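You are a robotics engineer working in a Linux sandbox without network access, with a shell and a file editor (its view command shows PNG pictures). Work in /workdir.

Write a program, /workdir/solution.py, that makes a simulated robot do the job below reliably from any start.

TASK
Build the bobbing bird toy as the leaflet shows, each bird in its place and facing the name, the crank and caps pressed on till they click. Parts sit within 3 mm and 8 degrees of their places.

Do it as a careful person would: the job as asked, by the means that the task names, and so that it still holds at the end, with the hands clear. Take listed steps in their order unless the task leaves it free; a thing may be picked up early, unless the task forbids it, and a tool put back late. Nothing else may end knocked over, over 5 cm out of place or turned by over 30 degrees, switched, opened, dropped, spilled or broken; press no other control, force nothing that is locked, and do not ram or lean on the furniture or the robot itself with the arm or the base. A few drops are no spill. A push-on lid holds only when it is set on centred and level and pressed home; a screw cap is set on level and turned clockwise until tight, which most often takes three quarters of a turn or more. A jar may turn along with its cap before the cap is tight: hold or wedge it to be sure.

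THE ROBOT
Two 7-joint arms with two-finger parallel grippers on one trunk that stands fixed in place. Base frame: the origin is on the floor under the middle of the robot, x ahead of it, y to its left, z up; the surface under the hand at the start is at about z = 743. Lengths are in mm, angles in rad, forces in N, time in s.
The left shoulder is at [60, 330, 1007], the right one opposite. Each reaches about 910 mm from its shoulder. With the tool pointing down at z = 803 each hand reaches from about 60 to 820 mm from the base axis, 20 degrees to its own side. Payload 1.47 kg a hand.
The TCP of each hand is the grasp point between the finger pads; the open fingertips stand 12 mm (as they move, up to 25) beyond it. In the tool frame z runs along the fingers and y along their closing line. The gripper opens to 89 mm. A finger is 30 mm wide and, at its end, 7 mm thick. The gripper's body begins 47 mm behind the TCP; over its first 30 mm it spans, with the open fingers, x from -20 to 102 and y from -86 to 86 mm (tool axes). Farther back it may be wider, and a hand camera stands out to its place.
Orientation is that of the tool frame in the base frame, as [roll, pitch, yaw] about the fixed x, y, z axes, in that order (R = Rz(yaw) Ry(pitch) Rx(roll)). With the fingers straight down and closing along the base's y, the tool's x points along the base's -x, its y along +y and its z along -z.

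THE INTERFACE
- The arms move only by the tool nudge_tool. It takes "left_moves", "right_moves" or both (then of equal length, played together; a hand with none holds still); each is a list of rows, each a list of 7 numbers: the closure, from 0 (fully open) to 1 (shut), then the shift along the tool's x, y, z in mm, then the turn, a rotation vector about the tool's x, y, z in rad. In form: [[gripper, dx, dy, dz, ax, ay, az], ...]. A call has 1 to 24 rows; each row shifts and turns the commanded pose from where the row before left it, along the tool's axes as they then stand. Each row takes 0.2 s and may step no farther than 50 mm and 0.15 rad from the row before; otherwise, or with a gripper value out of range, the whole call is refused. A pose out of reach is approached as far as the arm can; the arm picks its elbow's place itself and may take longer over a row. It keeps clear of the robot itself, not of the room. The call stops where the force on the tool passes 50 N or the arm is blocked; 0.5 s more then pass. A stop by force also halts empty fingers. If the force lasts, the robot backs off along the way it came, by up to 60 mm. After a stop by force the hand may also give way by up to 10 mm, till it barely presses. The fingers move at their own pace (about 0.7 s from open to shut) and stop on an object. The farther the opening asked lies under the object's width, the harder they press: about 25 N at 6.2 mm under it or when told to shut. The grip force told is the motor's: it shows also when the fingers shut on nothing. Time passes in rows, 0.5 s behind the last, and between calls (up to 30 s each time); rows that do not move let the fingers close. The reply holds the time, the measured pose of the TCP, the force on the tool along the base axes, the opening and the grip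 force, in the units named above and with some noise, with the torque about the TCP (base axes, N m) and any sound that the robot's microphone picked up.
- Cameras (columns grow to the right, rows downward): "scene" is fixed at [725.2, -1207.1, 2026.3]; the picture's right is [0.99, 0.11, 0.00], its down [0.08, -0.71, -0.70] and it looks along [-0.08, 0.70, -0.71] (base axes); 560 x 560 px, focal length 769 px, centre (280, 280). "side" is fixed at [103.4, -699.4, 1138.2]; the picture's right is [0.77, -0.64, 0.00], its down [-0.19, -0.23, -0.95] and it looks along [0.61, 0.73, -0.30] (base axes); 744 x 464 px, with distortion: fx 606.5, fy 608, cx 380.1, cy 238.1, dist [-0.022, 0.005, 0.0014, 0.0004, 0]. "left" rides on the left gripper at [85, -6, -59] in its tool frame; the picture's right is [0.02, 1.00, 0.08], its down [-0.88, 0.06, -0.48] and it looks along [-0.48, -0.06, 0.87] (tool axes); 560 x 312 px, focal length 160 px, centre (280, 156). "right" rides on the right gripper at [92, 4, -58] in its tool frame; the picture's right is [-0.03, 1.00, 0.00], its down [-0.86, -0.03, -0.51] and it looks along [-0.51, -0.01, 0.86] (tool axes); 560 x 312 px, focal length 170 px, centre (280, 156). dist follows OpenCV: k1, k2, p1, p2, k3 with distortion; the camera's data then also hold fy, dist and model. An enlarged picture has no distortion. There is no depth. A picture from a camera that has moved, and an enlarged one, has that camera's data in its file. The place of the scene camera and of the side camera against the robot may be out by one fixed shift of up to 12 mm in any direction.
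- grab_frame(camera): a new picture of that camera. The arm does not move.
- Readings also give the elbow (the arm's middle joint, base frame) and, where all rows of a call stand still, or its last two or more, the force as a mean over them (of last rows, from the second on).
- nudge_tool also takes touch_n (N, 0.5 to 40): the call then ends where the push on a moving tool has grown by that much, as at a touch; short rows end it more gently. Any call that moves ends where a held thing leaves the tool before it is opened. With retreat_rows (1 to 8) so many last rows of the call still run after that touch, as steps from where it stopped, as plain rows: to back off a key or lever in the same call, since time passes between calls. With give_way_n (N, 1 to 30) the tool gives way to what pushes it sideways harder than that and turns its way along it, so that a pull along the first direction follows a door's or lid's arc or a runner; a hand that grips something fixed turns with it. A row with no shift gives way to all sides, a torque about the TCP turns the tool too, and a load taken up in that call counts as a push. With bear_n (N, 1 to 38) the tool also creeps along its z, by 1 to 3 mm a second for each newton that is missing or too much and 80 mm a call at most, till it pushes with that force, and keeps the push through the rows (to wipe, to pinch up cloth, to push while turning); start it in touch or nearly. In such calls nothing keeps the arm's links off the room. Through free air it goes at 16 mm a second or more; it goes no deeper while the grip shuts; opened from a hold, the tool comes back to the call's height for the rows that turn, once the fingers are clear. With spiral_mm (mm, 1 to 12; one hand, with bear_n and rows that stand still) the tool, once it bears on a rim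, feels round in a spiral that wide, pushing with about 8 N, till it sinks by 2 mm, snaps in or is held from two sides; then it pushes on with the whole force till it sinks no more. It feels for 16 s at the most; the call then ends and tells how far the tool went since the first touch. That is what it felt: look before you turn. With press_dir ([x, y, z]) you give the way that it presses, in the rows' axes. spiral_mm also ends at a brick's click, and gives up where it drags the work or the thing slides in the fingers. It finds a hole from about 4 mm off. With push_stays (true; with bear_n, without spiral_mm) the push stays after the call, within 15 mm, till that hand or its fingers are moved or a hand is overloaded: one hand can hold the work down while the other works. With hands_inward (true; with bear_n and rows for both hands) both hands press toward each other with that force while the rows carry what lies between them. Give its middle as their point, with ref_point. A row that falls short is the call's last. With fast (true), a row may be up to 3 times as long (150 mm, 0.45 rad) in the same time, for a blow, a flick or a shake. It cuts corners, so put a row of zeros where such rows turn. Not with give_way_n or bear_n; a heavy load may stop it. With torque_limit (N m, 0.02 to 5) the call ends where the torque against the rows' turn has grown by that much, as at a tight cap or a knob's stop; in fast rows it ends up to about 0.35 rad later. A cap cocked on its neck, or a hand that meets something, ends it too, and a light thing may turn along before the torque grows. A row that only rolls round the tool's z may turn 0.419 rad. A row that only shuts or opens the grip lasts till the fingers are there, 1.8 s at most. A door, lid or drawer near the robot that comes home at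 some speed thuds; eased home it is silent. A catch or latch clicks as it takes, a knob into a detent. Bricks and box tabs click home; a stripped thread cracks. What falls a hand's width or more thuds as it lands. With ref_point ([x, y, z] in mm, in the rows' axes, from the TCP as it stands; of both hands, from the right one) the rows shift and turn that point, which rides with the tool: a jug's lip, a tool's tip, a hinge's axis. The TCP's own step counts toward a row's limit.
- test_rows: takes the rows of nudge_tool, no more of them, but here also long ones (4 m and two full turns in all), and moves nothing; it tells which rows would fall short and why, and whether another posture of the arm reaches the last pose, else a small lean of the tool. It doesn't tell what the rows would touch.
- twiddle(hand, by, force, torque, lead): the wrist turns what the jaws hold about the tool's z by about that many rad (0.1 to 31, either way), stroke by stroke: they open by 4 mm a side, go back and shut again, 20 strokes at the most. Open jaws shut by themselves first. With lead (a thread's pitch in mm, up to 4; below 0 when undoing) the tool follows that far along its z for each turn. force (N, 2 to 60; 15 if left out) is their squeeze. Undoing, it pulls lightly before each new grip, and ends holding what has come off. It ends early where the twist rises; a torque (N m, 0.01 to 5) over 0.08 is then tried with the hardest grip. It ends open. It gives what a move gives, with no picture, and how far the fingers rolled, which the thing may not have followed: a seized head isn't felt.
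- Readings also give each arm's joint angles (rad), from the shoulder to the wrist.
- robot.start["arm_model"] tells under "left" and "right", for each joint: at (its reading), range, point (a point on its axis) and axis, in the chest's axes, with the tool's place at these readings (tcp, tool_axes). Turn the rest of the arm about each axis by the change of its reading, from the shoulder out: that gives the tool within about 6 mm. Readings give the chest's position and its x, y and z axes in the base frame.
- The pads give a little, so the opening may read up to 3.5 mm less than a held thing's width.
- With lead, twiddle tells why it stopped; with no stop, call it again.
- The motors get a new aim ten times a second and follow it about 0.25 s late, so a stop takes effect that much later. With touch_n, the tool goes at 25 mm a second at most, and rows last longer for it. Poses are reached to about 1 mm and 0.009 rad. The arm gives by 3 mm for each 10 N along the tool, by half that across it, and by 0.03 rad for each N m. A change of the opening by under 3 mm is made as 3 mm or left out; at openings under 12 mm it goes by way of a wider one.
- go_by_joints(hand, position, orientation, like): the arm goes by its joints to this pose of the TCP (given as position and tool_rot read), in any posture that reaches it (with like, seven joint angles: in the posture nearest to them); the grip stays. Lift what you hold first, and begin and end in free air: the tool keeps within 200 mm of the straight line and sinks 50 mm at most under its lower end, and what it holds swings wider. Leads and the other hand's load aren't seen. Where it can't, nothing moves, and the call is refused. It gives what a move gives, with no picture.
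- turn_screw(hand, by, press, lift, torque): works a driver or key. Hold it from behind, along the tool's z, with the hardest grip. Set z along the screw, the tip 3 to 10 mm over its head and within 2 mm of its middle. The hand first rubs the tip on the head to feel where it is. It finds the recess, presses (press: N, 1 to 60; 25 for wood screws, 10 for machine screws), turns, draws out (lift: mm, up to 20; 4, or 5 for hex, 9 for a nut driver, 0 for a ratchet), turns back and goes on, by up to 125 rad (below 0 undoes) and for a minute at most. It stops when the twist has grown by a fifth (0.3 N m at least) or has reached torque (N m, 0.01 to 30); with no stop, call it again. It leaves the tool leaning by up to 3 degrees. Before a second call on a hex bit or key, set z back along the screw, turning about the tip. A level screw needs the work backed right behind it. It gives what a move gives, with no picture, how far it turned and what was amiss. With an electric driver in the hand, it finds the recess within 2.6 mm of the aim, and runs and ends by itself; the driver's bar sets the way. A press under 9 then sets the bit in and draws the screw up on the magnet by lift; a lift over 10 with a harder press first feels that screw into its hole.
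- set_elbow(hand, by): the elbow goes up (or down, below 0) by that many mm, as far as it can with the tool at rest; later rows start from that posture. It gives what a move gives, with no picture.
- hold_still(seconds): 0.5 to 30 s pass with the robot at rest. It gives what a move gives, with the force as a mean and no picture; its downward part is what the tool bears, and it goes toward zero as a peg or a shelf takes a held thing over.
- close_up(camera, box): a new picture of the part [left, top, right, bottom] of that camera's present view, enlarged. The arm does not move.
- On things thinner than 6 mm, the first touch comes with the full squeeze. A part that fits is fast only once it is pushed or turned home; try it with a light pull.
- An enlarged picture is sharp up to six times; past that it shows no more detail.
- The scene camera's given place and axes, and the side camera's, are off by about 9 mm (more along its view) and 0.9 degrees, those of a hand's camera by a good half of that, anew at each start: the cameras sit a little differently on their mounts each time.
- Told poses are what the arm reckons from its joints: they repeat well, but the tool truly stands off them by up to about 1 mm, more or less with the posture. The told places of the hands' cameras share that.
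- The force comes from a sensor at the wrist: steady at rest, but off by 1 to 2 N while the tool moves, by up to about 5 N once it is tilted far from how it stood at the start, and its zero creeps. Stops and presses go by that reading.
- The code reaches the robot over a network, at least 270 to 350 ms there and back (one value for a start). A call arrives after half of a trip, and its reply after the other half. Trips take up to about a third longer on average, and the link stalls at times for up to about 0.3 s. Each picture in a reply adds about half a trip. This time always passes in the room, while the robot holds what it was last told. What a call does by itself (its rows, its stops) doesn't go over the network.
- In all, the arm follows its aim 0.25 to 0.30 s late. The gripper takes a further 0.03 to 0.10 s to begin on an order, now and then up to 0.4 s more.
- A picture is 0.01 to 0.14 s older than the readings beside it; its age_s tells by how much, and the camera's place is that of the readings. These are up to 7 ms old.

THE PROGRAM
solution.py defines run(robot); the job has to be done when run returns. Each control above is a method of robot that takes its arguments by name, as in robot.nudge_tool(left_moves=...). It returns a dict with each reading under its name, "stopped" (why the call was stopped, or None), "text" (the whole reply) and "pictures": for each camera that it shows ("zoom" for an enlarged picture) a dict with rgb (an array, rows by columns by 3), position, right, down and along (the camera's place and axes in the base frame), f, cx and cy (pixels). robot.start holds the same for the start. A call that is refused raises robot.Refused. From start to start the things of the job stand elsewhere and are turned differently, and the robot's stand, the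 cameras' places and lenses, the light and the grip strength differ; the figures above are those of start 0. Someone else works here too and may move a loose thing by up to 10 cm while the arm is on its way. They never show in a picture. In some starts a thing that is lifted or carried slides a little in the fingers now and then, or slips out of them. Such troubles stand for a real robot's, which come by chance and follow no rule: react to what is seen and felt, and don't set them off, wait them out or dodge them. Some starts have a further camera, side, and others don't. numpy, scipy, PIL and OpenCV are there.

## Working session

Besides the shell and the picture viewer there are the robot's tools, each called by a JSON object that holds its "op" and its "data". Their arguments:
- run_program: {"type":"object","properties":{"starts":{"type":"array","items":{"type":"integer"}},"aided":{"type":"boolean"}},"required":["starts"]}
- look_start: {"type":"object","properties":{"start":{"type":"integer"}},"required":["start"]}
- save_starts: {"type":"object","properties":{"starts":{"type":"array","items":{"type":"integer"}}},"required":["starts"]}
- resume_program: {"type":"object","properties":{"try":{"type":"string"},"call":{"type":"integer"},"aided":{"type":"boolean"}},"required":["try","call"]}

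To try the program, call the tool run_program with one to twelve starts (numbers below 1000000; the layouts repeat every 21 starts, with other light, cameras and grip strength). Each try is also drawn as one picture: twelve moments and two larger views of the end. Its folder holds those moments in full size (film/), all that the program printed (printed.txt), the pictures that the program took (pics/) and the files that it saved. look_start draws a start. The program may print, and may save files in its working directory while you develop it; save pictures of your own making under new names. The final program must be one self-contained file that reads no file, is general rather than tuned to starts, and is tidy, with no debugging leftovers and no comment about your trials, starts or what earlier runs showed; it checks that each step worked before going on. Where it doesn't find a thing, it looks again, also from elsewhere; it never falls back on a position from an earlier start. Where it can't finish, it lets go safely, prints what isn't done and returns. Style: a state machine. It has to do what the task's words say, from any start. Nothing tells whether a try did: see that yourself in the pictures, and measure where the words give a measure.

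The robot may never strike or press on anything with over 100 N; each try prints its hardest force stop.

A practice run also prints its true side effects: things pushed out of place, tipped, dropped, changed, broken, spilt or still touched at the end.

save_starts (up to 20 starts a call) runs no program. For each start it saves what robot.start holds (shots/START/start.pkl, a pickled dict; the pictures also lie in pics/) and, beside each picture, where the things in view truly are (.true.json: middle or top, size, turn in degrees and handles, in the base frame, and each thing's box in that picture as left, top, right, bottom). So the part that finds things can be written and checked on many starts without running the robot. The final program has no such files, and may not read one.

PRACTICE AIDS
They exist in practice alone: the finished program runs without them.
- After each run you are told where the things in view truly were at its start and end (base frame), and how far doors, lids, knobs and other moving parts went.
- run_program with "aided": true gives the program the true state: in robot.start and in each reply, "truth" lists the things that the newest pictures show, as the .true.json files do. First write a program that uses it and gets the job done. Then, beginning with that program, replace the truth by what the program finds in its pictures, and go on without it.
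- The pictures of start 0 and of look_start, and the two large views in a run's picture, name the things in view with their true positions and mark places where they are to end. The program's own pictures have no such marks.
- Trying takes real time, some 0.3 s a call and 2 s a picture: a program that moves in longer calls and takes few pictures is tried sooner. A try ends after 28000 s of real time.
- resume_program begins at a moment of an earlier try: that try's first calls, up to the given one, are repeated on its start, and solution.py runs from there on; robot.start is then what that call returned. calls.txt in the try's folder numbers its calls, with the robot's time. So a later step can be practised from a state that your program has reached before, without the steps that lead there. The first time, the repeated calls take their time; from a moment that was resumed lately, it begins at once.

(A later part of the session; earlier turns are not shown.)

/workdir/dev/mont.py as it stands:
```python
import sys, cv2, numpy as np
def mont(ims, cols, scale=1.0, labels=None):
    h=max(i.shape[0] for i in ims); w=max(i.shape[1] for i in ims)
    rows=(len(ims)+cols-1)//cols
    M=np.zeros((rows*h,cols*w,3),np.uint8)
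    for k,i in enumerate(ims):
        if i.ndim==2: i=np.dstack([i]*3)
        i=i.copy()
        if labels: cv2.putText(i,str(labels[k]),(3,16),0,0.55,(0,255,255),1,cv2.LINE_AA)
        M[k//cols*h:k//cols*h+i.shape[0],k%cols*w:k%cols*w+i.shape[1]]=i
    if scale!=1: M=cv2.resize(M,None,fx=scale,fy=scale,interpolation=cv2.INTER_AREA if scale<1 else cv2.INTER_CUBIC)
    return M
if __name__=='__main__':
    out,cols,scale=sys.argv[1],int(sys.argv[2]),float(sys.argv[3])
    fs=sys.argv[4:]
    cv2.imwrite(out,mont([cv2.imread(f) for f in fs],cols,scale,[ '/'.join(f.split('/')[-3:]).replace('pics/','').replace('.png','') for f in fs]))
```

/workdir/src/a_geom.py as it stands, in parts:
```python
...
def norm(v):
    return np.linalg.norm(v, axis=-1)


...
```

{"op": "run_program", "data": {"starts": [106,107,108,111,113,114,117,122,123,125]}}

```text
start 106: the program ran to its end; ended at 618 s after 346 calls; force stops 0; side effects: none; picture: runs/018_start106/film.png
truly, at the start (base frame, mm): toy frame middle [652.0, 106.0, 789.0], turned -52.0 degrees; camshaft middle [752.0, 155.0, 765.0], turned -170.0 degrees; guide deck middle [450.0, 310.0, 748.0], turned -142.0 degrees; push rod middle [691.0, 425.0, 770.0], turned 100.0 degrees; whittled bird middle [810.0, 94.0, 766.0], turned 178.0 degrees; push rod middle [678.0, 362.0, 770.0], turned -74.0 degrees; whittled bird middle [828.0, -201.0, 755.0], turned -25.0 degrees; push rod middle [707.0, 305.0, 770.0], turned 8.0 degrees; whittled bird middle [723.0, -173.0, 766.0], turned 137.0 degrees; acorn cap middle [611.0, 499.0, 741.0], turned 136.0 degrees; acorn cap middle [630.0, 254.0, 752.0], turned 149.0 degrees; crank disc middle [638.0, -63.0, 761.0], turned 10.0 degrees; duster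 middle [670.0, -305.0, 751.0], its own corners [[756.0, -293.0, 732.0], [655.0, -372.0, 732.0], [663.0, -257.0, 732.0], [730.0, -281.0, 769.0]], 18% lying open; bobbing bird toy project board middle [669.0, 144.0, 749.0], turned -80.0 degrees
truly, at the end (base frame, mm): toy frame middle [652.0, 103.0, 789.0], turned -52.0 degrees; camshaft middle [653.0, 100.0, 786.0], turned 39.0 degrees; guide deck middle [652.0, 103.0, 818.0], turned -52.0 degrees; push rod middle [623.0, 140.0, 830.0], turned 38.0 degrees; whittled bird middle [626.0, 141.0, 871.0], turned -52.0 degrees; push rod middle [652.0, 103.0, 826.0], turned -52.0 degrees; whittled bird middle [655.0, 105.0, 867.0], turned -52.0 degrees; push rod middle [680.0, 66.0, 826.0], turned 38.0 degrees; whittled bird middle [681.0, 67.0, 867.0], turned -52.0 degrees; acorn cap middle [715.0, 52.0, 835.0], turned -144.0 degrees; acorn cap middle [617.0, 176.0, 835.0], turned 142.0 degrees; crank disc middle [715.0, 22.0, 785.0], turned 38.0 degrees; duster middle [670.0, -305.0, 751.0], its own corners [[756.0, -293.0, 732.0], [655.0, -372.0, 732.0], [663.0, -257.0, 732.0], [730.0, -281.0, 769.0]], 18% lying open; yellow plug middle [493.0, -529.0, 738.0], turned -68.0 degrees
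The toy is built.

start 107: the program ran to its end; ended at 615 s after 333 calls; force stops 0; side effects: none; picture: runs/018_start107/film.png
truly, at the start (base frame, mm): toy frame middle [589.0, 37.0, 799.0], turned -78.0 degrees; camshaft middle [704.0, 40.0, 774.0], turned -178.0 degrees; guide deck middle [497.0, 258.0, 759.0], turned -52.0 degrees; push rod middle [678.0, 328.0, 779.0], turned -90.0 degrees; whittled bird middle [711.0, -212.0, 774.0], turned 53.0 degrees; push rod middle [680.0, 280.0, 779.0], turned -81.0 degrees; whittled bird middle [640.0, -266.0, 774.0], turned -177.0 degrees; push rod middle [658.0, 244.0, 779.0], turned -155.0 degrees; whittled bird middle [589.0, -118.0, 774.0], turned -69.0 degrees; acorn cap middle [679.0, 407.0, 748.0], turned -30.0 degrees; acorn cap middle [759.0, 139.0, 760.0], turned -9.0 degrees; crank disc middle [555.0, -169.0, 770.0], turned 3.0 degrees; bobbing bird toy project board middle [616.0, 41.0, 757.0], turned -88.0 degrees; duster middle [557.0, -404.0, 758.0], its own corners [[644.0, -404.0, 739.0], [533.0, -469.0, 739.0], [557.0, -356.0, 739.0], [620.0, -388.0, 777.0]], 18% lying open
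truly, at the end (base frame, mm): toy frame middle [588.0, 33.0, 799.0], turned -78.0 degrees; camshaft middle [589.0, 30.0, 795.0], turned -168.0 degrees; guide deck middle [588.0, 33.0, 829.0], turned -78.0 degrees; push rod middle [589.0, 33.0, 838.0], turned -78.0 degrees; whittled bird middle [578.0, 81.0, 885.0], turned -78.0 degrees; push rod middle [598.0, -14.0, 838.0], turned -78.0 degrees; whittled bird middle [591.0, 33.0, 880.0], turned -78.0 degrees; push rod middle [577.0, 81.0, 842.0], turned -168.0 degrees; whittled bird middle [599.0, -14.0, 880.0], turned -78.0 degrees; acorn cap middle [590.0, 118.0, 847.0], turned -54.0 degrees; acorn cap middle [624.0, -43.0, 847.0], turned -39.0 degrees; crank disc middle [611.0, -71.0, 795.0], turned 12.0 degrees; duster middle [557.0, -404.0, 758.0], its own corners [[644.0, -404.0, 739.0], [533.0, -469.0, 739.0], [557.0, -356.0, 739.0], [620.0, -388.0, 777.0]], 18% lying open
The toy is built.

start 108: the program ran to its end; ended at 608 s after 350 calls; force stops 0; side effects: none; picture: runs/018_start108/film.png
truly, at the start (base frame, mm): toy frame middle [630.0, -22.0, 796.0], turned -86.0 degrees; camshaft middle [750.0, -65.0, 771.0], turned 174.0 degrees; guide deck middle [508.0, 144.0, 754.0], turned 163.0 degrees; push rod middle [764.0, 229.0, 776.0], turned 84.0 degrees; whittled bird middle [743.0, -407.0, 771.0], turned 33.0 degrees; push rod middle [738.0, 182.0, 776.0], turned -97.0 degrees; whittled bird middle [756.0, -208.0, 771.0], turned -46.0 degrees; push rod middle [755.0, 132.0, 776.0], turned -90.0 degrees; whittled bird middle [702.0, -313.0, 771.0], turned -105.0 degrees; acorn cap middle [699.0, 182.0, 756.0], turned -130.0 degrees; acorn cap middle [720.0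, 127.0, 756.0], turned 128.0 degrees; crank disc middle [572.0, -255.0, 766.0], turned -6.0 degrees; bobbing bird toy project board middle [663.0, -52.0, 753.0], turned -96.0 degrees
truly, at the end (base frame, mm): toy frame middle [630.0, -27.0, 796.0], turned -86.0 degrees; camshaft middle [631.0, -30.0, 792.0], turned -176.0 degrees; guide deck middle [631.0, -27.0, 826.0], turned -86.0 degrees; push rod middle [631.0, -27.0, 835.0], turned 94.0 degrees; whittled bird middle [627.0, 22.0, 883.0], turned -86.0 degrees; push rod middle [627.0, 22.0, 840.0], turned -86.0 degrees; whittled bird middle [634.0, -27.0, 878.0], turned -86.0 degrees; push rod middle [633.0, -76.0, 835.0], turned -86.0 degrees; whittled bird middle [635.0, -76.0, 878.0], turned -87.0 degrees; acorn cap middle [644.0, 58.0, 845.0], turned -138.0 degrees; acorn cap middle [655.0, -109.0, 845.0], turned 100.0 degrees; crank disc middle [638.0, -136.0, 791.0], turned 4.0 degrees; duster middle [543.0, -485.0, 754.0], its own corners [[629.0, -496.0, 735.0], [511.0, -546.0, 735.0], [549.0, -437.0, 735.0], [607.0, -478.0, 772.0]], 18% lying open
The toy is built.

start 111: the program ran to its end; ended at 665 s after 369 calls; force stops 0; side effects: none; picture: runs/018_start111/film.png
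truly, at the start (base frame, mm): toy frame middle [666.0, 79.0, 804.0], turned -78.0 degrees; camshaft middle [784.0, 111.0, 779.0], turned -169.0 degrees; guide deck middle [488.0, 245.0, 762.0], turned -166.0 degrees; push rod middle [694.0, 374.0, 785.0], turned -70.0 degrees; whittled bird middle [846.0, -100.0, 780.0], turned 96.0 degrees; push rod middle [722.0, 339.0, 785.0], turned -166.0 degrees; whittled bird middle [706.0, -181.0, 780.0], turned -173.0 degrees; push rod middle [732.0, 293.0, 785.0], turned 102.0 degrees; whittled bird middle [793.0, -59.0, 780.0], turned -78.0 degrees; acorn cap middle [694.0, 465.0, 754.0], turned 73.0 degrees; acorn cap middle [747.0, 226.0, 765.0], turned 27.0 degrees; crank disc middle [675.0, -117.0, 775.0], turned 12.0 degrees; yellow lead middle [463.0, -610.0, 748.0]; yellow plug middle [545.0, -567.0, 752.0], turned -83.0 degrees; yellow plug middle [563.0, -634.0, 752.0], turned -91.0 degrees; bobbing bird toy project board middle [700.0, 97.0, 763.0], turned -78.0 degrees
truly, at the end (base frame, mm): toy frame middle [666.0, 78.0, 804.0], turned -77.0 degrees; camshaft middle [667.0, 75.0, 800.0], turned -167.0 degrees; guide deck middle [666.0, 77.0, 833.0], turned -77.0 degrees; push rod middle [654.0, 123.0, 846.0], turned -77.0 degrees; whittled bird middle [655.0, 123.0, 888.0], turned -77.0 degrees; push rod middle [666.0, 77.0, 842.0], turned -167.0 degrees; whittled bird middle [668.0, 78.0, 884.0], turned -77.0 degrees; push rod middle [676.0, 31.0, 842.0], turned 103.0 degrees; whittled bird middle [677.0, 31.0, 883.0], turned -77.0 degrees; acorn cap middle [666.0, 161.0, 851.0], turned 41.0 degrees; acorn cap middle [702.0, 3.0, 851.0], turned 6.0 degrees; crank disc middle [690.0, -25.0, 800.0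], turned -167.0 degrees; duster middle [715.0, -352.0, 764.0], its own corners [[801.0, -337.0, 745.0], [703.0, -420.0, 745.0], [707.0, -304.0, 745.0], [774.0, -326.0, 782.0]], 18% lying open
crank: it can't be put there as it now sits in the fingers
The toy is built.

start 113: the program ran to its end; ended at 567 s after 316 calls; force stops 0; side effects: none; picture: runs/018_start113/film.png
truly, at the start (base frame, mm): toy frame middle [650.0, 65.0, 805.0], turned -101.0 degrees; camshaft middle [736.0, 41.0, 779.0], turned 175.0 degrees; guide deck middle [480.0, 235.0, 761.0], turned -129.0 degrees; push rod middle [723.0, 339.0, 784.0], turned 87.0 degrees; whittled bird middle [642.0, -246.0, 779.0], turned -92.0 degrees; push rod middle [741.0, 290.0, 784.0], turned 180.0 degrees; whittled bird middle [720.0, -311.0, 779.0], turned 88.0 degrees; push rod middle [737.0, 241.0, 784.0], turned -2.0 degrees; whittled bird middle [608.0, -173.0, 779.0], turned -15.0 degrees; acorn cap middle [678.0, 337.0, 764.0], turned -115.0 degrees; acorn cap middle [777.0, 235.0, 764.0], turned 126.0 degrees; crank disc middle [557.0, -155.0, 774.0], turned -5.0 degrees; duster middle [532.0, -381.0, 762.0], its own corners [[619.0, -392.0, 743.0], [501.0, -443.0, 743.0], [538.0, -333.0, 743.0], [598.0, -374.0, 779.0]], 18% lying open; bobbing bird toy project board middle [646.0, 53.0, 761.0], turned -95.0 degrees
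truly, at the end (base frame, mm): toy frame middle [650.0, 63.0, 805.0], turned -101.0 degrees; camshaft middle [649.0, 59.0, 801.0], turned 167.0 degrees; guide deck middle [650.0, 62.0, 835.0], turned -101.0 degrees; push rod middle [660.0, 112.0, 849.0], turned 79.0 degrees; whittled bird middle [663.0, 111.0, 893.0], turned -101.0 degrees; push rod middle [640.0, 13.0, 844.0], turned 169.0 degrees; whittled bird middle [654.0, 62.0, 888.0], turned -101.0 degrees; push rod middle [651.0, 62.0, 844.0], turned -11.0 degrees; whittled bird middle [642.0, 13.0, 888.0], turned -101.0 degrees; acorn cap middle [686.0, 142.0, 854.0], turned -136.0 degrees; acorn cap middle [653.0, -24.0, 854.0], turned 97.0 degrees; crank disc middle [629.0, -46.0, 800.0], turned -11.0 degrees; duster middle [532.0, -381.0, 762.0], its own corners [[619.0, -392.0, 743.0], [501.0, -443.0, 743.0], [538.0, -333.0, 743.0], [598.0, -374.0, 779.0]], 18% lying open
The toy is built.

start 114: the program ran to its end; ended at 622 s after 341 calls; force stops 0; side effects: none; picture: runs/018_start114/film.png
truly, at the start (base frame, mm): toy frame middle [550.0, -95.0, 808.0], turned -80.0 degrees; camshaft middle [705.0, -90.0, 783.0], turned 179.0 degrees; guide deck middle [524.0, 168.0, 768.0], turned -93.0 degrees; push rod middle [696.0, 203.0, 788.0], turned -90.0 degrees; whittled bird middle [720.0, -385.0, 783.0], turned -124.0 degrees; push rod middle [672.0, 173.0, 788.0], turned -31.0 degrees; whittled bird middle [694.0, -280.0, 783.0], turned 39.0 degrees; push rod middle [694.0, 105.0, 788.0], turned 91.0 degrees; whittled bird middle [556.0, -335.0, 783.0], turned 117.0 degrees; acorn cap middle [689.0, 240.0, 768.0], turned 123.0 degrees; acorn cap middle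 [774.0, -54.0, 768.0], turned 59.0 degrees; crank disc middle [543.0, -294.0, 778.0], turned -1.0 degrees; duster middle [531.0, -525.0, 766.0], its own corners [[618.0, -530.0, 748.0], [504.0, -589.0, 748.0], [534.0, -477.0, 748.0], [595.0, -513.0, 785.0]], 18% lying open; bobbing bird toy project board middle [617.0, -85.0, 766.0], turned -91.0 degrees; leaflet middle [890.0, -90.0, 880.0], turned -91.0 degrees
truly, at the end (base frame, mm): toy frame middle [549.0, -96.0, 808.0], turned -79.0 degrees; camshaft middle [549.0, -99.0, 805.0], turned -169.0 degrees; guide deck middle [549.0, -96.0, 838.0], turned -79.0 degrees; push rod middle [540.0, -48.0, 852.0], turned -79.0 degrees; whittled bird middle [543.0, -47.0, 895.0], turned -79.0 degrees; push rod middle [549.0, -96.0, 847.0], turned -79.0 degrees; whittled bird middle [553.0, -95.0, 890.0], turned -79.0 degrees; push rod middle [558.0, -144.0, 847.0], turned 11.0 degrees; whittled bird middle [560.0, -144.0, 890.0], turned -79.0 degrees; acorn cap middle [552.0, -10.0, 857.0], turned 91.0 degrees; acorn cap middle [584.0, -174.0, 857.0], turned 55.0 degrees; crank disc middle [570.0, -203.0, 804.0], turned 11.0 degrees; duster middle [531.0, -525.0, 766.0], its own corners [[618.0, -530.0, 748.0], [504.0, -589.0, 748.0], [534.0, -477.0, 748.0], [595.0, -513.0, 785.0]], 18% lying open
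The toy is built.

start 117: the program ran to its end; ended at 664 s after 360 calls; force stops 0; side effects: none; picture: runs/018_start117/film.png
truly, at the start (base frame, mm): toy frame middle [653.0, 11.0, 811.0], turned 91.0 degrees; camshaft middle [761.0, -79.0, 786.0], turned -178.0 degrees; guide deck middle [528.0, 97.0, 770.0], turned 71.0 degrees; push rod middle [735.0, 211.0, 791.0], turned 6.0 degrees; whittled bird middle [634.0, -395.0, 786.0], turned -56.0 degrees; push rod middle [737.0, 163.0, 791.0], turned 6.0 degrees; whittled bird middle [771.0, -374.0, 786.0], turned 126.0 degrees; push rod middle [739.0, 114.0, 791.0], turned 97.0 degrees; whittled bird middle [682.0, -318.0, 786.0], turned 44.0 degrees; acorn cap middle [688.0, 203.0, 771.0], turned -170.0 degrees; acorn cap middle [820.0, 7.0, 771.0], turned 59.0 degrees; crank disc middle [611.0, -291.0, 781.0], turned 2.0 degrees; bobbing bird toy project board middle [673.0, -79.0, 768.0], turned -88.0 degrees
truly, at the end (base frame, mm): toy frame middle [652.0, 12.0, 811.0], turned 90.0 degrees; camshaft middle [652.0, 15.0, 807.0], turned 0.0 degrees; guide deck middle [652.0, 11.0, 841.0], turned 91.0 degrees; push rod middle [653.0, -37.0, 854.0], turned 1.0 degrees; whittled bird middle [652.0, -37.0, 897.0], turned 90.0 degrees; push rod middle [651.0, 11.0, 850.0], turned 1.0 degrees; whittled bird middle [649.0, 11.0, 892.0], turned 90.0 degrees; push rod middle [652.0, 60.0, 849.0], turned 91.0 degrees; whittled bird middle [650.0, 60.0, 892.0], turned 90.0 degrees; acorn cap middle [633.0, -71.0, 859.0], turned 81.0 degrees; acorn cap middle [632.0, 94.0, 859.0], turned 46.0 degrees; crank disc middle [651.0, 120.0, 806.0], turned 0.0 degrees; duster middle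 [620.0, -535.0, 769.0], its own corners [[707.0, -536.0, 750.0], [595.0, -599.0, 750.0], [621.0, -486.0, 750.0], [683.0, -520.0, 788.0]], 18% lying open
The toy is built.

start 122: the program ran to its end; ended at 596 s after 329 calls; force stops 0; side effects: none; picture: runs/018_start122/film.png
truly, at the start (base frame, mm): toy frame middle [574.0, -100.0, 802.0], turned 58.0 degrees; camshaft middle [724.0, -47.0, 777.0], turned -2.0 degrees; guide deck middle [521.0, 210.0, 762.0], turned 78.0 degrees; push rod middle [694.0, 244.0, 782.0], turned 102.0 degrees; whittled bird middle [747.0, -372.0, 777.0], turned 133.0 degrees; push rod middle [717.0, 190.0, 782.0], turned 94.0 degrees; whittled bird middle [647.0, -312.0, 777.0], turned -19.0 degrees; push rod middle [716.0, 143.0, 782.0], turned -92.0 degrees; whittled bird middle [778.0, -229.0, 777.0], turned -111.0 degrees; acorn cap middle [788.0, 291.0, 763.0], turned 45.0 degrees; acorn cap middle [679.0, 120.0, 763.0], turned 75.0 degrees; crank disc middle [565.0, -242.0, 773.0], turned -2.0 degrees; duster middle [549.0, -480.0, 762.0], its own corners [[636.0, -486.0, 743.0], [521.0, -543.0, 743.0], [552.0, -432.0, 743.0], [613.0, -468.0, 780.0]], 18% lying open; bobbing bird toy project board middle [639.0, -40.0, 760.0], turned -92.0 degrees; leaflet middle [912.0, -48.0, 875.0], turned -92.0 degrees
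truly, at the end (base frame, mm): toy frame middle [574.0, -98.0, 802.0], turned 57.0 degrees; camshaft middle [575.0, -95.0, 798.0], turned 147.0 degrees; guide deck middle [574.0, -98.0, 831.0], turned 57.0 degrees; push rod middle [600.0, -58.0, 839.0], turned 57.0 degrees; whittled bird middle [548.0, -137.0, 886.0], turned 57.0 degrees; push rod middle [548.0, -138.0, 844.0], turned 57.0 degrees; whittled bird middle [571.0, -96.0, 881.0], turned 57.0 degrees; push rod middle [573.0, -98.0, 839.0], turned -123.0 degrees; whittled bird middle [600.0, -57.0, 881.0], turned 57.0 degrees; acorn cap middle [602.0, -20.0, 849.0], turned 22.0 degrees; acorn cap middle [514.0, -155.0, 849.0], turned 166.0 degrees; crank disc middle [631.0, -10.0, 797.0], turned -33.0 degrees; duster middle [549.0, -480.0, 762.0], its own corners [[636.0, -486.0, 743.0], [521.0, -543.0, 743.0], [552.0, -432.0, 743.0], [613.0, -468.0, 780.0]], 18% lying open
The toy is built.

start 123: the program ran to its end; ended at 795 s after 432 calls; force stops 0; side effects: none; picture: runs/018_start123/film.png
truly, at the start (base frame, mm): toy frame middle [586.0, -23.0, 803.0], turned -90.0 degrees; camshaft middle [729.0, -29.0, 779.0], turned -176.0 degrees; guide deck middle [430.0, 162.0, 760.0], turned -149.0 degrees; push rod middle [674.0, 253.0, 784.0], turned -179.0 degrees; whittled bird middle [684.0, -269.0, 779.0], turned 93.0 degrees; push rod middle [699.0, 206.0, 784.0], turned 99.0 degrees; whittled bird middle [772.0, -231.0, 779.0], turned -3.0 degrees; push rod middle [702.0, 159.0, 784.0], turned 6.0 degrees; whittled bird middle [780.0, -335.0, 779.0], turned 89.0 degrees; acorn cap middle [716.0, 301.0, 765.0], turned 151.0 degrees; acorn cap middle [607.0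, -158.0, 765.0], turned -133.0 degrees; crank disc middle [593.0, -256.0, 774.0], turned -7.0 degrees; bobbing bird toy project board middle [644.0, -31.0, 762.0], turned -86.0 degrees; duster middle [597.0, -478.0, 763.0], its own corners [[684.0, -474.0, 745.0], [576.0, -543.0, 745.0], [596.0, -429.0, 745.0], [660.0, -460.0, 782.0]], 18% lying open
truly, at the end (base frame, mm): toy frame middle [586.0, -27.0, 803.0], turned -90.0 degrees; camshaft middle [587.0, -31.0, 800.0], turned -180.0 degrees; guide deck middle [587.0, -28.0, 832.0], turned -90.0 degrees; push rod middle [587.0, -27.0, 841.0], turned -180.0 degrees; whittled bird middle [587.0, 20.0, 887.0], turned -90.0 degrees; push rod middle [586.0, 20.0, 845.0], turned 90.0 degrees; whittled bird middle [590.0, -28.0, 883.0], turned -90.0 degrees; push rod middle [587.0, -75.0, 841.0], turned 0.0 degrees; whittled bird middle [588.0, -75.0, 883.0], turned -90.0 degrees; acorn cap middle [605.0, 53.0, 850.0], turned 125.0 degrees; acorn cap middle [606.0, -108.0, 850.0], turned -134.0 degrees; crank disc middle [587.0, -133.0, 799.0], turned 1.0 degrees; duster middle [597.0, -478.0, 763.0], its own corners [[684.0, -474.0, 745.0], [576.0, -543.0, 745.0], [596.0, -429.0, 745.0], [660.0, -460.0, 782.0]], 18% lying open
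cap: the cap isn't where it should be
The toy is built.

start 125: the program ran to its end; ended at 804 s after 407 calls; force stops 0; side effects: none; picture: runs/018_start125/film.png
truly, at the start (base frame, mm): toy frame middle [554.0, 150.0, 800.0], turned 108.0 degrees; camshaft middle [691.0, 37.0, 777.0], turned -180.0 degrees; guide deck middle [428.0, 63.0, 758.0], turned -106.0 degrees; push rod middle [675.0, 314.0, 781.0], turned 178.0 degrees; whittled bird middle [579.0, -246.0, 777.0], turned 139.0 degrees; push rod middle [675.0, 268.0, 781.0], turned 174.0 degrees; whittled bird middle [590.0, -114.0, 777.0], turned -4.0 degrees; push rod middle [648.0, 229.0, 781.0], turned -176.0 degrees; whittled bird middle [751.0, -244.0, 777.0], turned -40.0 degrees; acorn cap middle [704.0, 361.0, 763.0], turned -114.0 degrees; acorn cap middle [713.0, 143.0, 763.0], turned 19.0 degrees; crank disc middle [542.0, -159.0, 772.0], turned 1.0 degrees; bobbing bird toy project board middle [607.0, 40.0, 760.0], turned -90.0 degrees; leaflet middle [877.0, 97.0, 875.0], turned -90.0 degrees; duster middle [544.0, -406.0, 762.0], its own corners [[631.0, -406.0, 743.0], [520.0, -470.0, 743.0], [545.0, -357.0, 743.0], [607.0, -390.0, 780.0]], 18% lying open
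truly, at the end (base frame, mm): toy frame middle [553.0, 151.0, 800.0], turned 107.0 degrees; camshaft middle [551.0, 154.0, 797.0], turned 17.0 degrees; guide deck middle [553.0, 151.0, 829.0], turned 107.0 degrees; push rod middle [553.0, 151.0, 837.0], turned -163.0 degrees; whittled bird middle [566.0, 107.0, 882.0], turned 107.0 degrees; push rod middle [540.0, 196.0, 837.0], turned -163.0 degrees; whittled bird middle [550.0, 151.0, 878.0], turned 107.0 degrees; push rod middle [567.0, 107.0, 842.0], turned -163.0 degrees; whittled bird middle [538.0, 196.0, 878.0], turned 107.0 degrees; acorn cap middle [512.0, 222.0, 846.0], turned -29.0 degrees; acorn cap middle [558.0, 71.0, 846.0], turned 8.0 degrees; crank disc middle [522.0, 250.0, 796.0], turned -163.0 degrees; duster middle [544.0, -406.0, 762.0], its own corners [[631.0, -406.0, 743.0], [520.0, -470.0, 743.0], [545.0, -357.0, 743.0], [607.0, -390.0, 780.0]], 18% lying open
cap: the fingers are empty
cap: the cap isn't where it should be
The toy is built.
```

```bash
cd /workdir && ls runs/018_start125; ls runs/018_start125/pics | tail -5; head -c 1200 runs/018_start125/calls.txt; echo; for s in 106 107 108 111 113 114 117 122 123 125; do echo $s $(grep -ci "snap\|click" runs/018_start$s/calls.txt) $(grep -ci "thud" runs/018_start$s/calls.txt); done
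cat > /tmp/chk.py <<'E'
import numpy as np
# frame(x,y,z,yaw), shaft, deck, crank, caps, rods, birds(with yaw), from the reported end truth
D={106:((652,103,789,-52),(653,100,786),(652,103,818),(715,22,785),[(715,52,835),(617,176,835)],[(623,140,830),(652,103,826),(680,66,826)],[(626,141,871,-52),(655,105,867,-52),(681,67,867,-52)]),
107:((588,33,799,-78),(589,30,795),(588,33,829),(611,-71,795),[(590,118,847),(624,-43,847)],[(589,33,838),(598,-14,838),(577,81,842)],[(578,81,885,-78),(591,33,880,-78),(599,-14,880,-78)]),
108:((630,-27,796,-86),(631,-30,792),(631,-27,826),(638,-136,791),[(644,58,845),(655,-109,845)],[(631,-27,835),(627,22,840),(633,-76,835)],[(627,22,883,-86),(634,-27,878,-86),(635,-76,878,-87)]),
111:((666,78,804,-77),(667,75,800),(666,77,833),(690,-25,800),[(666,161,851),(702,3,851)],[(654,123,846),(666,77,842),(676,31,842)],[(655,123,888,-77),(668,78,884,-77),(677,31,883,-77)]),
113:((650,63,805,-101),(649,59,801),(650,62,835),(629,-46,800),[(686,142,854),(653,-24,854)],[(660,112,849),(640,13,844),(651,62,844)],[(663,111,893,-101),(654,62,888,-101),(642,13,888,-101)]),
114:((549,-96,808,-79),(549,-99,805),(549,-96,838),(570,-203,804),[(552,-10,857),(584,-174,857)],[(540,-48,852),(549,-96,847),(558,-144,847)],[(543,-47,895,-79),(553,-95,890,-79),(560,-144,890,-79)]),
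117:((652,12,811,90),(652,15,807),(652,11,841),(651,120,806),[(633,-71,859),(632,94,859)],[(653,-37,854),(651,11,850),(652,60,849)],[(652,-37,897,90),(649,11,892,90),(650,60,892,90)]),
122:((574,-98,802,57),(575,-95,798),(574,-98,831),(631,-10,797),[(602,-20,849),(514,-155,849)],[(600,-58,839),(548,-138,844),(573,-98,839)],[(548,-137,886,57),(571,-96,881,57),(600,-57,881,57)]),
123:((586,-27,803,-90),(587,-31,800),(587,-28,832),(587,-133,799),[(605,53,850),(606,-108,850)],[(587,-27,841),(586,20,845),(587,-75,841)],[(587,20,887,-90),(590,-28,883,-90),(588,-75,883,-90)]),
125:((553,151,800,107),(551,154,797),(553,151,829),(522,250,796),[(512,222,846),(558,71,846)],[(553,151,837),(540,196,837),(567,107,842)],[(566,107,882,107),(550,151,878,107),(538,196,878,107)])}
ph=2.92*np.sin(np.radians([90,210,330])); xs=(-48.82,0,48.82); z0=(98.3+1.45)/2-1.5
N=np.array([(3.9,0,44.05),(0,0,78.9),(108.7,0,44.05),(-82.95,19.5,97.95),(82.95,19.5,97.95)]+[(x,0,60.4+p+29.2) for x,p in zip(xs,ph)]+[(x,2.4,60.4+p+47.4+24.5) for x,p in zip(xs,ph)])-(0,0,49.15)
for s,(f,sh,dk,cr,caps,rods,birds) in D.items():
    a=np.radians(f[3]); R=np.array([[np.cos(a),np.sin(a),0],[-np.sin(a),np.cos(a),0],[0,0,1]]); L=lambda P:sorted((R@(np.array(p[:3])-f[:3]) for p in P),key=lambda p:p[0])
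    P=np.array(L([sh])+L([dk])+L([cr])+L(caps)+L(rods)+L(birds)); k=(P*N).sum()/(N*N).sum()
    print(s,'scale %.3f'%k,np.round(np.linalg.norm(P-k*N,axis=1),1),[b[3]-f[3] for b in birds])
E
python /tmp/chk.py
```

```text
calls.txt
film
film.png
pics
printed.txt
solution.py
448_zoom.png
450_zoom.json
450_zoom.png
451_zoom.json
451_zoom.png
1 2.2 s go_by_joints
2 8.6 s go_by_joints
3 8.9 s close_up
4 9.4 s close_up
5 11.5 s close_up
6 12.0 s close_up
7 16.3 s go_by_joints
8 16.6 s close_up
9 18.6 s go_by_joints
10 18.9 s close_up
11 21.6 s go_by_joints
12 22.1 s close_up
13 25.2 s go_by_joints
14 25.5 s close_up
15 28.5 s go_by_joints
16 28.8 s close_up
17 31.4 s go_by_joints
18 31.7 s close_up
19 32.1 s close_up
20 32.7 s close_up
21 35.9 s go_by_joints
22 36.2 s close_up
23 36.7 s close_up
24 37.2 s close_up
25 41.6 s go_by_joints
26 41.9 s close_up
27 42.4 s close_up
28 42.9 s close_up
29 45.5 s go_by_joints
30 48.9 s go_by_joints
31 49.2 s close_up
32 51.6 s go_by_joints
33 52.0 s close_up
34 54.1 s go_by_joints
35 54.5 s close_up
36 59.0 s go_by_joints
37 59.3 s close_up
38 61.5 s go_by_joints
39 61.8 s close_up
40 65.2 s go_by_joints
41 65.5 s close_up
42 66.0 s close_up
43 70.5 s go_by_joints
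44 70.8 s close_up
45 71.3 s close_up
46 71.8 s close_up
47 72.3 s close_up
48 75.1 s go_by_joints
49 75.5 s close_up
50 76.0 s close_up
51 78.5 s go_by_joints
52 110.0 s nudge_tool
53 114.2 s go_by_joints
54 114.5 s close_up
55 115.2 s close_up
56 117.2 s go_by_joints
57 117.6 s close_up
58 118.2 s close_up
59 125.8 s go_
106 0 0
107 0 0
108 0 0
111 0 0
113 0 0
114 0 0
117 0 0
122 0 0
123 0 0
125 0 0
106 scale 0.950 [2.2 0.7 1.1 1.2 0.5 0.7 0.  0.7 0.8 1.4 1.7] [0, 0, 0]
107 scale 0.991 [1.3 0.5 1.8 0.7 0.5 1.2 1.1 0.5 2.4 0.8 1.4] [0, 0, 0]
108 scale 1.006 [1.6 1.  0.4 0.5 0.4 0.6 1.  0.5 2.  1.6 0.9] [0, 0, -1]
111 scale 0.972 [1.2 1.  1.  0.6 1.  1.8 1.  1.  3.2 0.8 2.4] [0, 0, 0]
113 scale 1.019 [1.2 1.  0.4 0.8 0.8 0.6 1.6 1.5 1.2 1.7 1.2] [0, 0, 0]
114 scale 1.005 [2.4 0.1 1.2 0.5 0.2 0.6 0.2 0.4 1.2 1.7 0.8] [0, 0, 0]
117 scale 0.993 [1.4 1.1 1.  0.9 0.9 1.1 1.4 0.9 2.5 1.2 0.6] [0, 0, 0]
122 scale 0.969 [1.4 0.2 0.5 0.5 0.4 0.4 1.3 0.9 1.9 1.3 2.2] [0, 0, 0]
123 scale 0.974 [2.2 1.4 1.4 0.9 1.2 0.6 1.  1.1 1.5 2.  0.7] [0, 0, 0]
125 scale 0.953 [2.1 0.7 1.1 1.2 1.  0.9 0.2 0.8 2.  1.1 1.4] [0, 0, 0]
```

```bash
cd /workdir && md5sum solution.py && wc -l solution.py && ls runs | tail -15 && ls runs/018_start111 runs/018_start111/pics | tail -90 && cat runs/018_start111/printed.txt && cat /tmp/chk.py
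```

```text
813d6b561cfb50d6704d1db1f123bd40  solution.py
2240 solution.py
017_start91
017_start94
017_start95
017_start97
017_start99
018_start106
018_start107
018_start108
018_start111
018_start113
018_start114
018_start117
018_start122
018_start123
018_start125
271_zoom.json
271_zoom.png
275_zoom.json
275_zoom.png
279_zoom.json
279_zoom.png
280_zoom.json
280_zoom.png
281_zoom.json
281_zoom.png
289_zoom.json
289_zoom.png
290_zoom.json
290_zoom.png
293_zoom.json
293_zoom.png
297_zoom.json
297_zoom.png
299_zoom.json
299_zoom.png
300_zoom.json
300_zoom.png
302_zoom.json
302_zoom.png
311_zoom.json
311_zoom.png
312_zoom.json
312_zoom.png
317_zoom.json
317_zoom.png
321_zoom.json
321_zoom.png
325_zoom.json
325_zoom.png
330_zoom.json
330_zoom.png
336_zoom.json
336_zoom.png
340_zoom.json
340_zoom.png
342_zoom.json
342_zoom.png
343_zoom.json
343_zoom.png
344_zoom.json
344_zoom.png
352_zoom.json
352_zoom.png
353_zoom.json
353_zoom.png
357_zoom.json
357_zoom.png
361_zoom.json
361_zoom.png
365_zoom.json
365_zoom.png
366_zoom.json
366_zoom.png
367_zoom.json
367_zoom.png
373_zoom.json
373_zoom.png
374_zoom.json
374_zoom.png
377_zoom.json
377_zoom.png
381_zoom.json
381_zoom.png
385_zoom.json
385_zoom.png
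386_zoom.json
386_zoom.png
387_zoom.json
387_zoom.png
397_zoom.json
397_zoom.png
398_zoom.json
398_zoom.png
402_zoom.json
402_zoom.png
403_zoom.json
403_zoom.png
406_zoom.json
406_zoom.png
407_zoom.json
407_zoom.png
409_zoom.json
409_zoom.png
410_zoom.json
410_zoom.png
crank: it can't be put there as it now sits in the fingers
The toy is built.
import numpy as np
# frame(x,y,z,yaw), shaft, deck, crank, caps, rods, birds(with yaw), from the reported end truth
D={106:((652,103,789,-52),(653,100,786),(652,103,818),(715,22,785),[(715,52,835),(617,176,835)],[(623,140,830),(652,103,826),(680,66,826)],[(626,141,871,-52),(655,105,867,-52),(681,67,867,-52)]),
107:((588,33,799,-78),(589,30,795),(588,33,829),(611,-71,795),[(590,118,847),(624,-43,847)],[(589,33,838),(598,-14,838),(577,81,842)],[(578,81,885,-78),(591,33,880,-78),(599,-14,880,-78)]),
108:((630,-27,796,-86),(631,-30,792),(631,-27,826),(638,-136,791),[(644,58,845),(655,-109,845)],[(631,-27,835),(627,22,840),(633,-76,835)],[(627,22,883,-86),(634,-27,878,-86),(635,-76,878,-87)]),
111:((666,78,804,-77),(667,75,800),(666,77,833),(690,-25,800),[(666,161,851),(702,3,851)],[(654,123,846),(666,77,842),(676,31,842)],[(655,123,888,-77),(668,78,884,-77),(677,31,883,-77)]),
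113:((650,63,805,-101),(649,59,801),(650,62,835),(629,-46,800),[(686,142,854),(653,-24,854)],[(660,112,849),(640,13,844),(651,62,844)],[(663,111,893,-101),(654,62,888,-101),(642,13,888,-101)]),
114:((549,-96,808,-79),(549,-99,805),(549,-96,838),(570,-203,804),[(552,-10,857),(584,-174,857)],[(540,-48,852),(549,-96,847),(558,-144,847)],[(543,-47,895,-79),(553,-95,890,-79),(560,-144,890,-79)]),
117:((652,12,811,90),(652,15,807),(652,11,841),(651,120,806),[(633,-71,859),(632,94,859)],[(653,-37,854),(651,11,850),(652,60,849)],[(652,-37,897,90),(649,11,892,90),(650,60,892,90)]),
122:((574,-98,802,57),(575,-95,798),(574,-98,831),(631,-10,797),[(602,-20,849),(514,-155,849)],[(600,-58,839),(548,-138,844),(573,-98,839)],[(548,-137,886,57),(571,-96,881,57),(600,-57,881,57)]),
123:((586,-27,803,-90),(587,-31,800),(587,-28,832),(587,-133,799),[(605,53,850),(606,-108,850)],[(587,-27,841),(586,20,845),(587,-75,841)],[(587,20,887,-90),(590,-28,883,-90),(588,-75,883,-90)]),
125:((553,151,800,107),(551,154,797),(553,151,829),(522,250,796),[(512,222,846),(558,71,846)],[(553,151,837),(540,196,837),(567,107,842)],[(566,107,882,107),(550,151,878,107),(538,196,878,107)])}
ph=2.92*np.sin(np.radians([90,210,330])); xs=(-48.82,0,48.82); z0=(98.3+1.45)/2-1.5
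N=np.array([(3.9,0,44.05),(0,0,78.9),(108.7,0,44.05),(-82.95,19.5,97.95),(82.95,19.5,97.95)]+[(x,0,60.4+p+29.2) for x,p in zip(xs,ph)]+[(x,2.4,60.4+p+47.4+24.5) for x,p in zip(xs,ph)])-(0,0,49.15)
for s,(f,sh,dk,cr,caps,rods,birds) in D.items():
    a=np.radians(f[3]); R=np.array([[np.cos(a),np.sin(a),0],[-np.sin(a),np.cos(a),0],[0,0,1]]); L=lambda P:sorted((R@(np.array(p[:3])-f[:3]) for p in P),key=lambda p:p[0])
    P=np.array(L([sh])+L([dk])+L([cr])+L(caps)+L(rods)+L(birds)); k=(P*N).sum()/(N*N).sum()
    print(s,'scale %.3f'%k,np.round(np.linalg.norm(P-k*N,axis=1),1),[b[3]-f[3] for b in birds])
```

```bash
cd /workdir && ls runs/018_start111 runs/018_start111/film; for s in 106 107 108 111 113 114 117 122 123 125; do ls runs/018_start$s/pics/*_zoom.png | tail -2; done
```

```text
runs/018_start111:
calls.txt
film
film.png
pics
printed.txt
solution.py

runs/018_start111/film:
00_0s.png
01_25s.png
02_48s.png
03_70s.png
04_127s.png
05_167s.png
06_226s.png
07_288s.png
08_359s.png
09_446s.png
10_556s.png
11_665s.png
runs/018_start106/pics/384_zoom.png
runs/018_start106/pics/385_zoom.png
runs/018_start107/pics/370_zoom.png
runs/018_start107/pics/371_zoom.png
runs/018_start108/pics/388_zoom.png
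runs/018_start108/pics/389_zoom.png
runs/018_start111/pics/409_zoom.png
runs/018_start111/pics/410_zoom.png
runs/018_start113/pics/353_zoom.png
runs/018_start113/pics/354_zoom.png
runs/018_start114/pics/380_zoom.png
runs/018_start114/pics/381_zoom.png
runs/018_start117/pics/399_zoom.png
runs/018_start117/pics/400_zoom.png
runs/018_start122/pics/367_zoom.png
runs/018_start122/pics/368_zoom.png
runs/018_start123/pics/471_zoom.png
runs/018_start123/pics/472_zoom.png
runs/018_start125/pics/450_zoom.png
runs/018_start125/pics/451_zoom.png
```

```bash
cd /workdir && sed -n 1,140p solution.py
```

```text
"""Builds the bobbing bird toy: camshaft, crank, deck, caps, rods and birds, in the leaflet's order.

Every part is found by fitting its outline to the hand cameras' pictures. A planner chooses a hand and a hold
that take the part to its seat, by way of a new grip or a cleared space where that is needed. Just before each
insertion the seat and the held part are measured by the same camera; the rest is done by feel, and the crank and
the caps are pressed till they click. Job, at the end of the file, is the state machine that leads through all this.

Lengths are in mm, angles in rad, forces in N, and poses are 4 x 4 matrices.
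"""
import copy
import itertools
from collections import Counter, namedtuple
from contextlib import suppress
from enum import Enum, auto

import cv2
import numpy as np
from scipy.optimize import least_squares, linprog
from scipy.spatial import ConvexHull
from scipy.spatial.transform import Rotation


# --------------------------------------------------------------------------- geometry

X, Y, Z = np.eye(3)


def unit(v):
    v = np.asarray(v, float)
    return v / np.maximum(np.linalg.norm(v, axis=-1, keepdims=True), 1e-12)


def norm(v):
    return np.linalg.norm(v, axis=-1)


def dot(a, b):
    return np.einsum("...i,...i", a, b)


def shift(x=0.0, y=0.0, z=0.0):
    T = np.eye(4)
    T[:3, 3] = x, y, z
    return T


def turn(rotvec, about=(0, 0, 0)):
    """The rigid motion that turns by a rotation vector about a point."""
    T = np.eye(4)
    T[:3, :3] = cv2.Rodrigues(np.asarray(rotvec, float))[0]
    T[:3, 3] = about - T[:3, :3] @ about
    return T


def frames(origin, x_axis, z_axis):
    """Poses (one or many) from their origin and their x and z axes."""
    origin, x_axis, z_axis = np.broadcast_arrays(origin, x_axis, z_axis)
    T = np.zeros(origin.shape[:-1] + (4, 4))
    T[..., :3, :] = np.stack([x_axis, np.cross(z_axis, x_axis), z_axis, origin], -1)
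    T[..., 3, 3] = 1
    return T


def inv(T):
    return np.linalg.inv(T)


def apply(T, points):
    """Points moved by a pose, or by each of many poses."""
    origin = T[:3, 3] if T.ndim == 2 else T[..., None, :3, 3]
    return np.asarray(points, float) @ np.swapaxes(T[..., :3, :3], -1, -2) + origin


def rotvec(T):
    return Rotation.from_matrix(T[..., :3, :3]).as_rotvec()


def angle_between(a, b):
    return np.arccos(np.clip(dot(unit(a), unit(b)), -1, 1))


def wrap(angle):
    return (angle + np.pi) % (2 * np.pi) - np.pi


def swing(a, b):
    """The rotation vector of the shortest turn from direction a to direction b."""
    axis = np.cross(a, b)
    if norm(axis) < 1e-9:
        axis = np.cross(a, X if abs(a[0]) < 0.9 else Y)
    return unit(axis) * angle_between(a, b)


# --------------------------------------------------------------------------- shapes


class Solid:
    """A convex piece of a part: the hull of some corners, in one paint."""

    def __init__(self, corners, paint=None):
        self.corners = np.asarray(corners, float)
        self.paint = paint
        self.hull = ConvexHull(self.corners)
        self.planes = np.unique(self.hull.equations.round(4), axis=0)
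        self.centre = (self.corners.min(0) + self.corners.max(0)) / 2
        self.radius = norm(self.corners - self.centre).max()

    def moved(self, T):
        return Solid(apply(T, self.corners), self.paint)

    def distance(self, points):
        """How far points lie outside the solid, at least; below 0 inside."""
        return (points @ self.planes[:, :3].T + self.planes[:, 3]).max(-1)

    def hides(self, points, eye, margin):
        rays, towards = points - eye, self.centre - eye
        hidden = towards @ towards - (rays @ towards) ** 2 / dot(rays, rays) < (self.radius + 2 * abs(margin)) ** 2
        if hidden.any():
            slope = rays[hidden] @ self.planes[:, :3].T + 1e-12
            cut = (margin - self.planes[:, :3] @ eye - self.planes[:, 3]) / slope
            enter, leave = np.where(slope < 0, cut, 0).max(1), np.where(slope > 0, cut, 1).min(1, initial=1)
            hidden[hidden] = (0 < enter) & (enter < leave)
        return hidden

    def edge_samples(self, step):
        """Rows of point, direction, the normals of both faces and the length stood for."""
        rows, hull = [], self.hull
        for face, neighbours in enumerate(hull.neighbors):
            for corner, other in enumerate(neighbours):
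                first, second = hull.equations[face, :3], hull.equations[other, :3]
                if other > face and first @ second < 0.9999:
                    a, b = self.corners[np.delete(hull.simplices[face], corner)]
                    rows += line_samples(a, b, first, second, step)
        return rows

    def skin_samples(self, step):
        """Points spread over the faces, with the faces' normals."""
        triangles = self.corners[self.hull.simplices]
        areas = norm(np.cross(triangles[:, 1] - triangles[:, 0], triangles[:, 2] - triangles[:, 0])) / 2
        count = int(areas.sum() / step ** 2) + 1
```

```bash
cd /workdir && F=""; for s in 106 107 108 111 113 114 117 122 123 125; do F="$F $(ls runs/018_start$s/pics/*_zoom.png | tail -1)"; done; python dev/mont.py /tmp/end.png 4 0.7 $F && python -c "
from PIL import Image; print(Image.open('/tmp/end.png').size)"
```

```text
(1568, 655)
```

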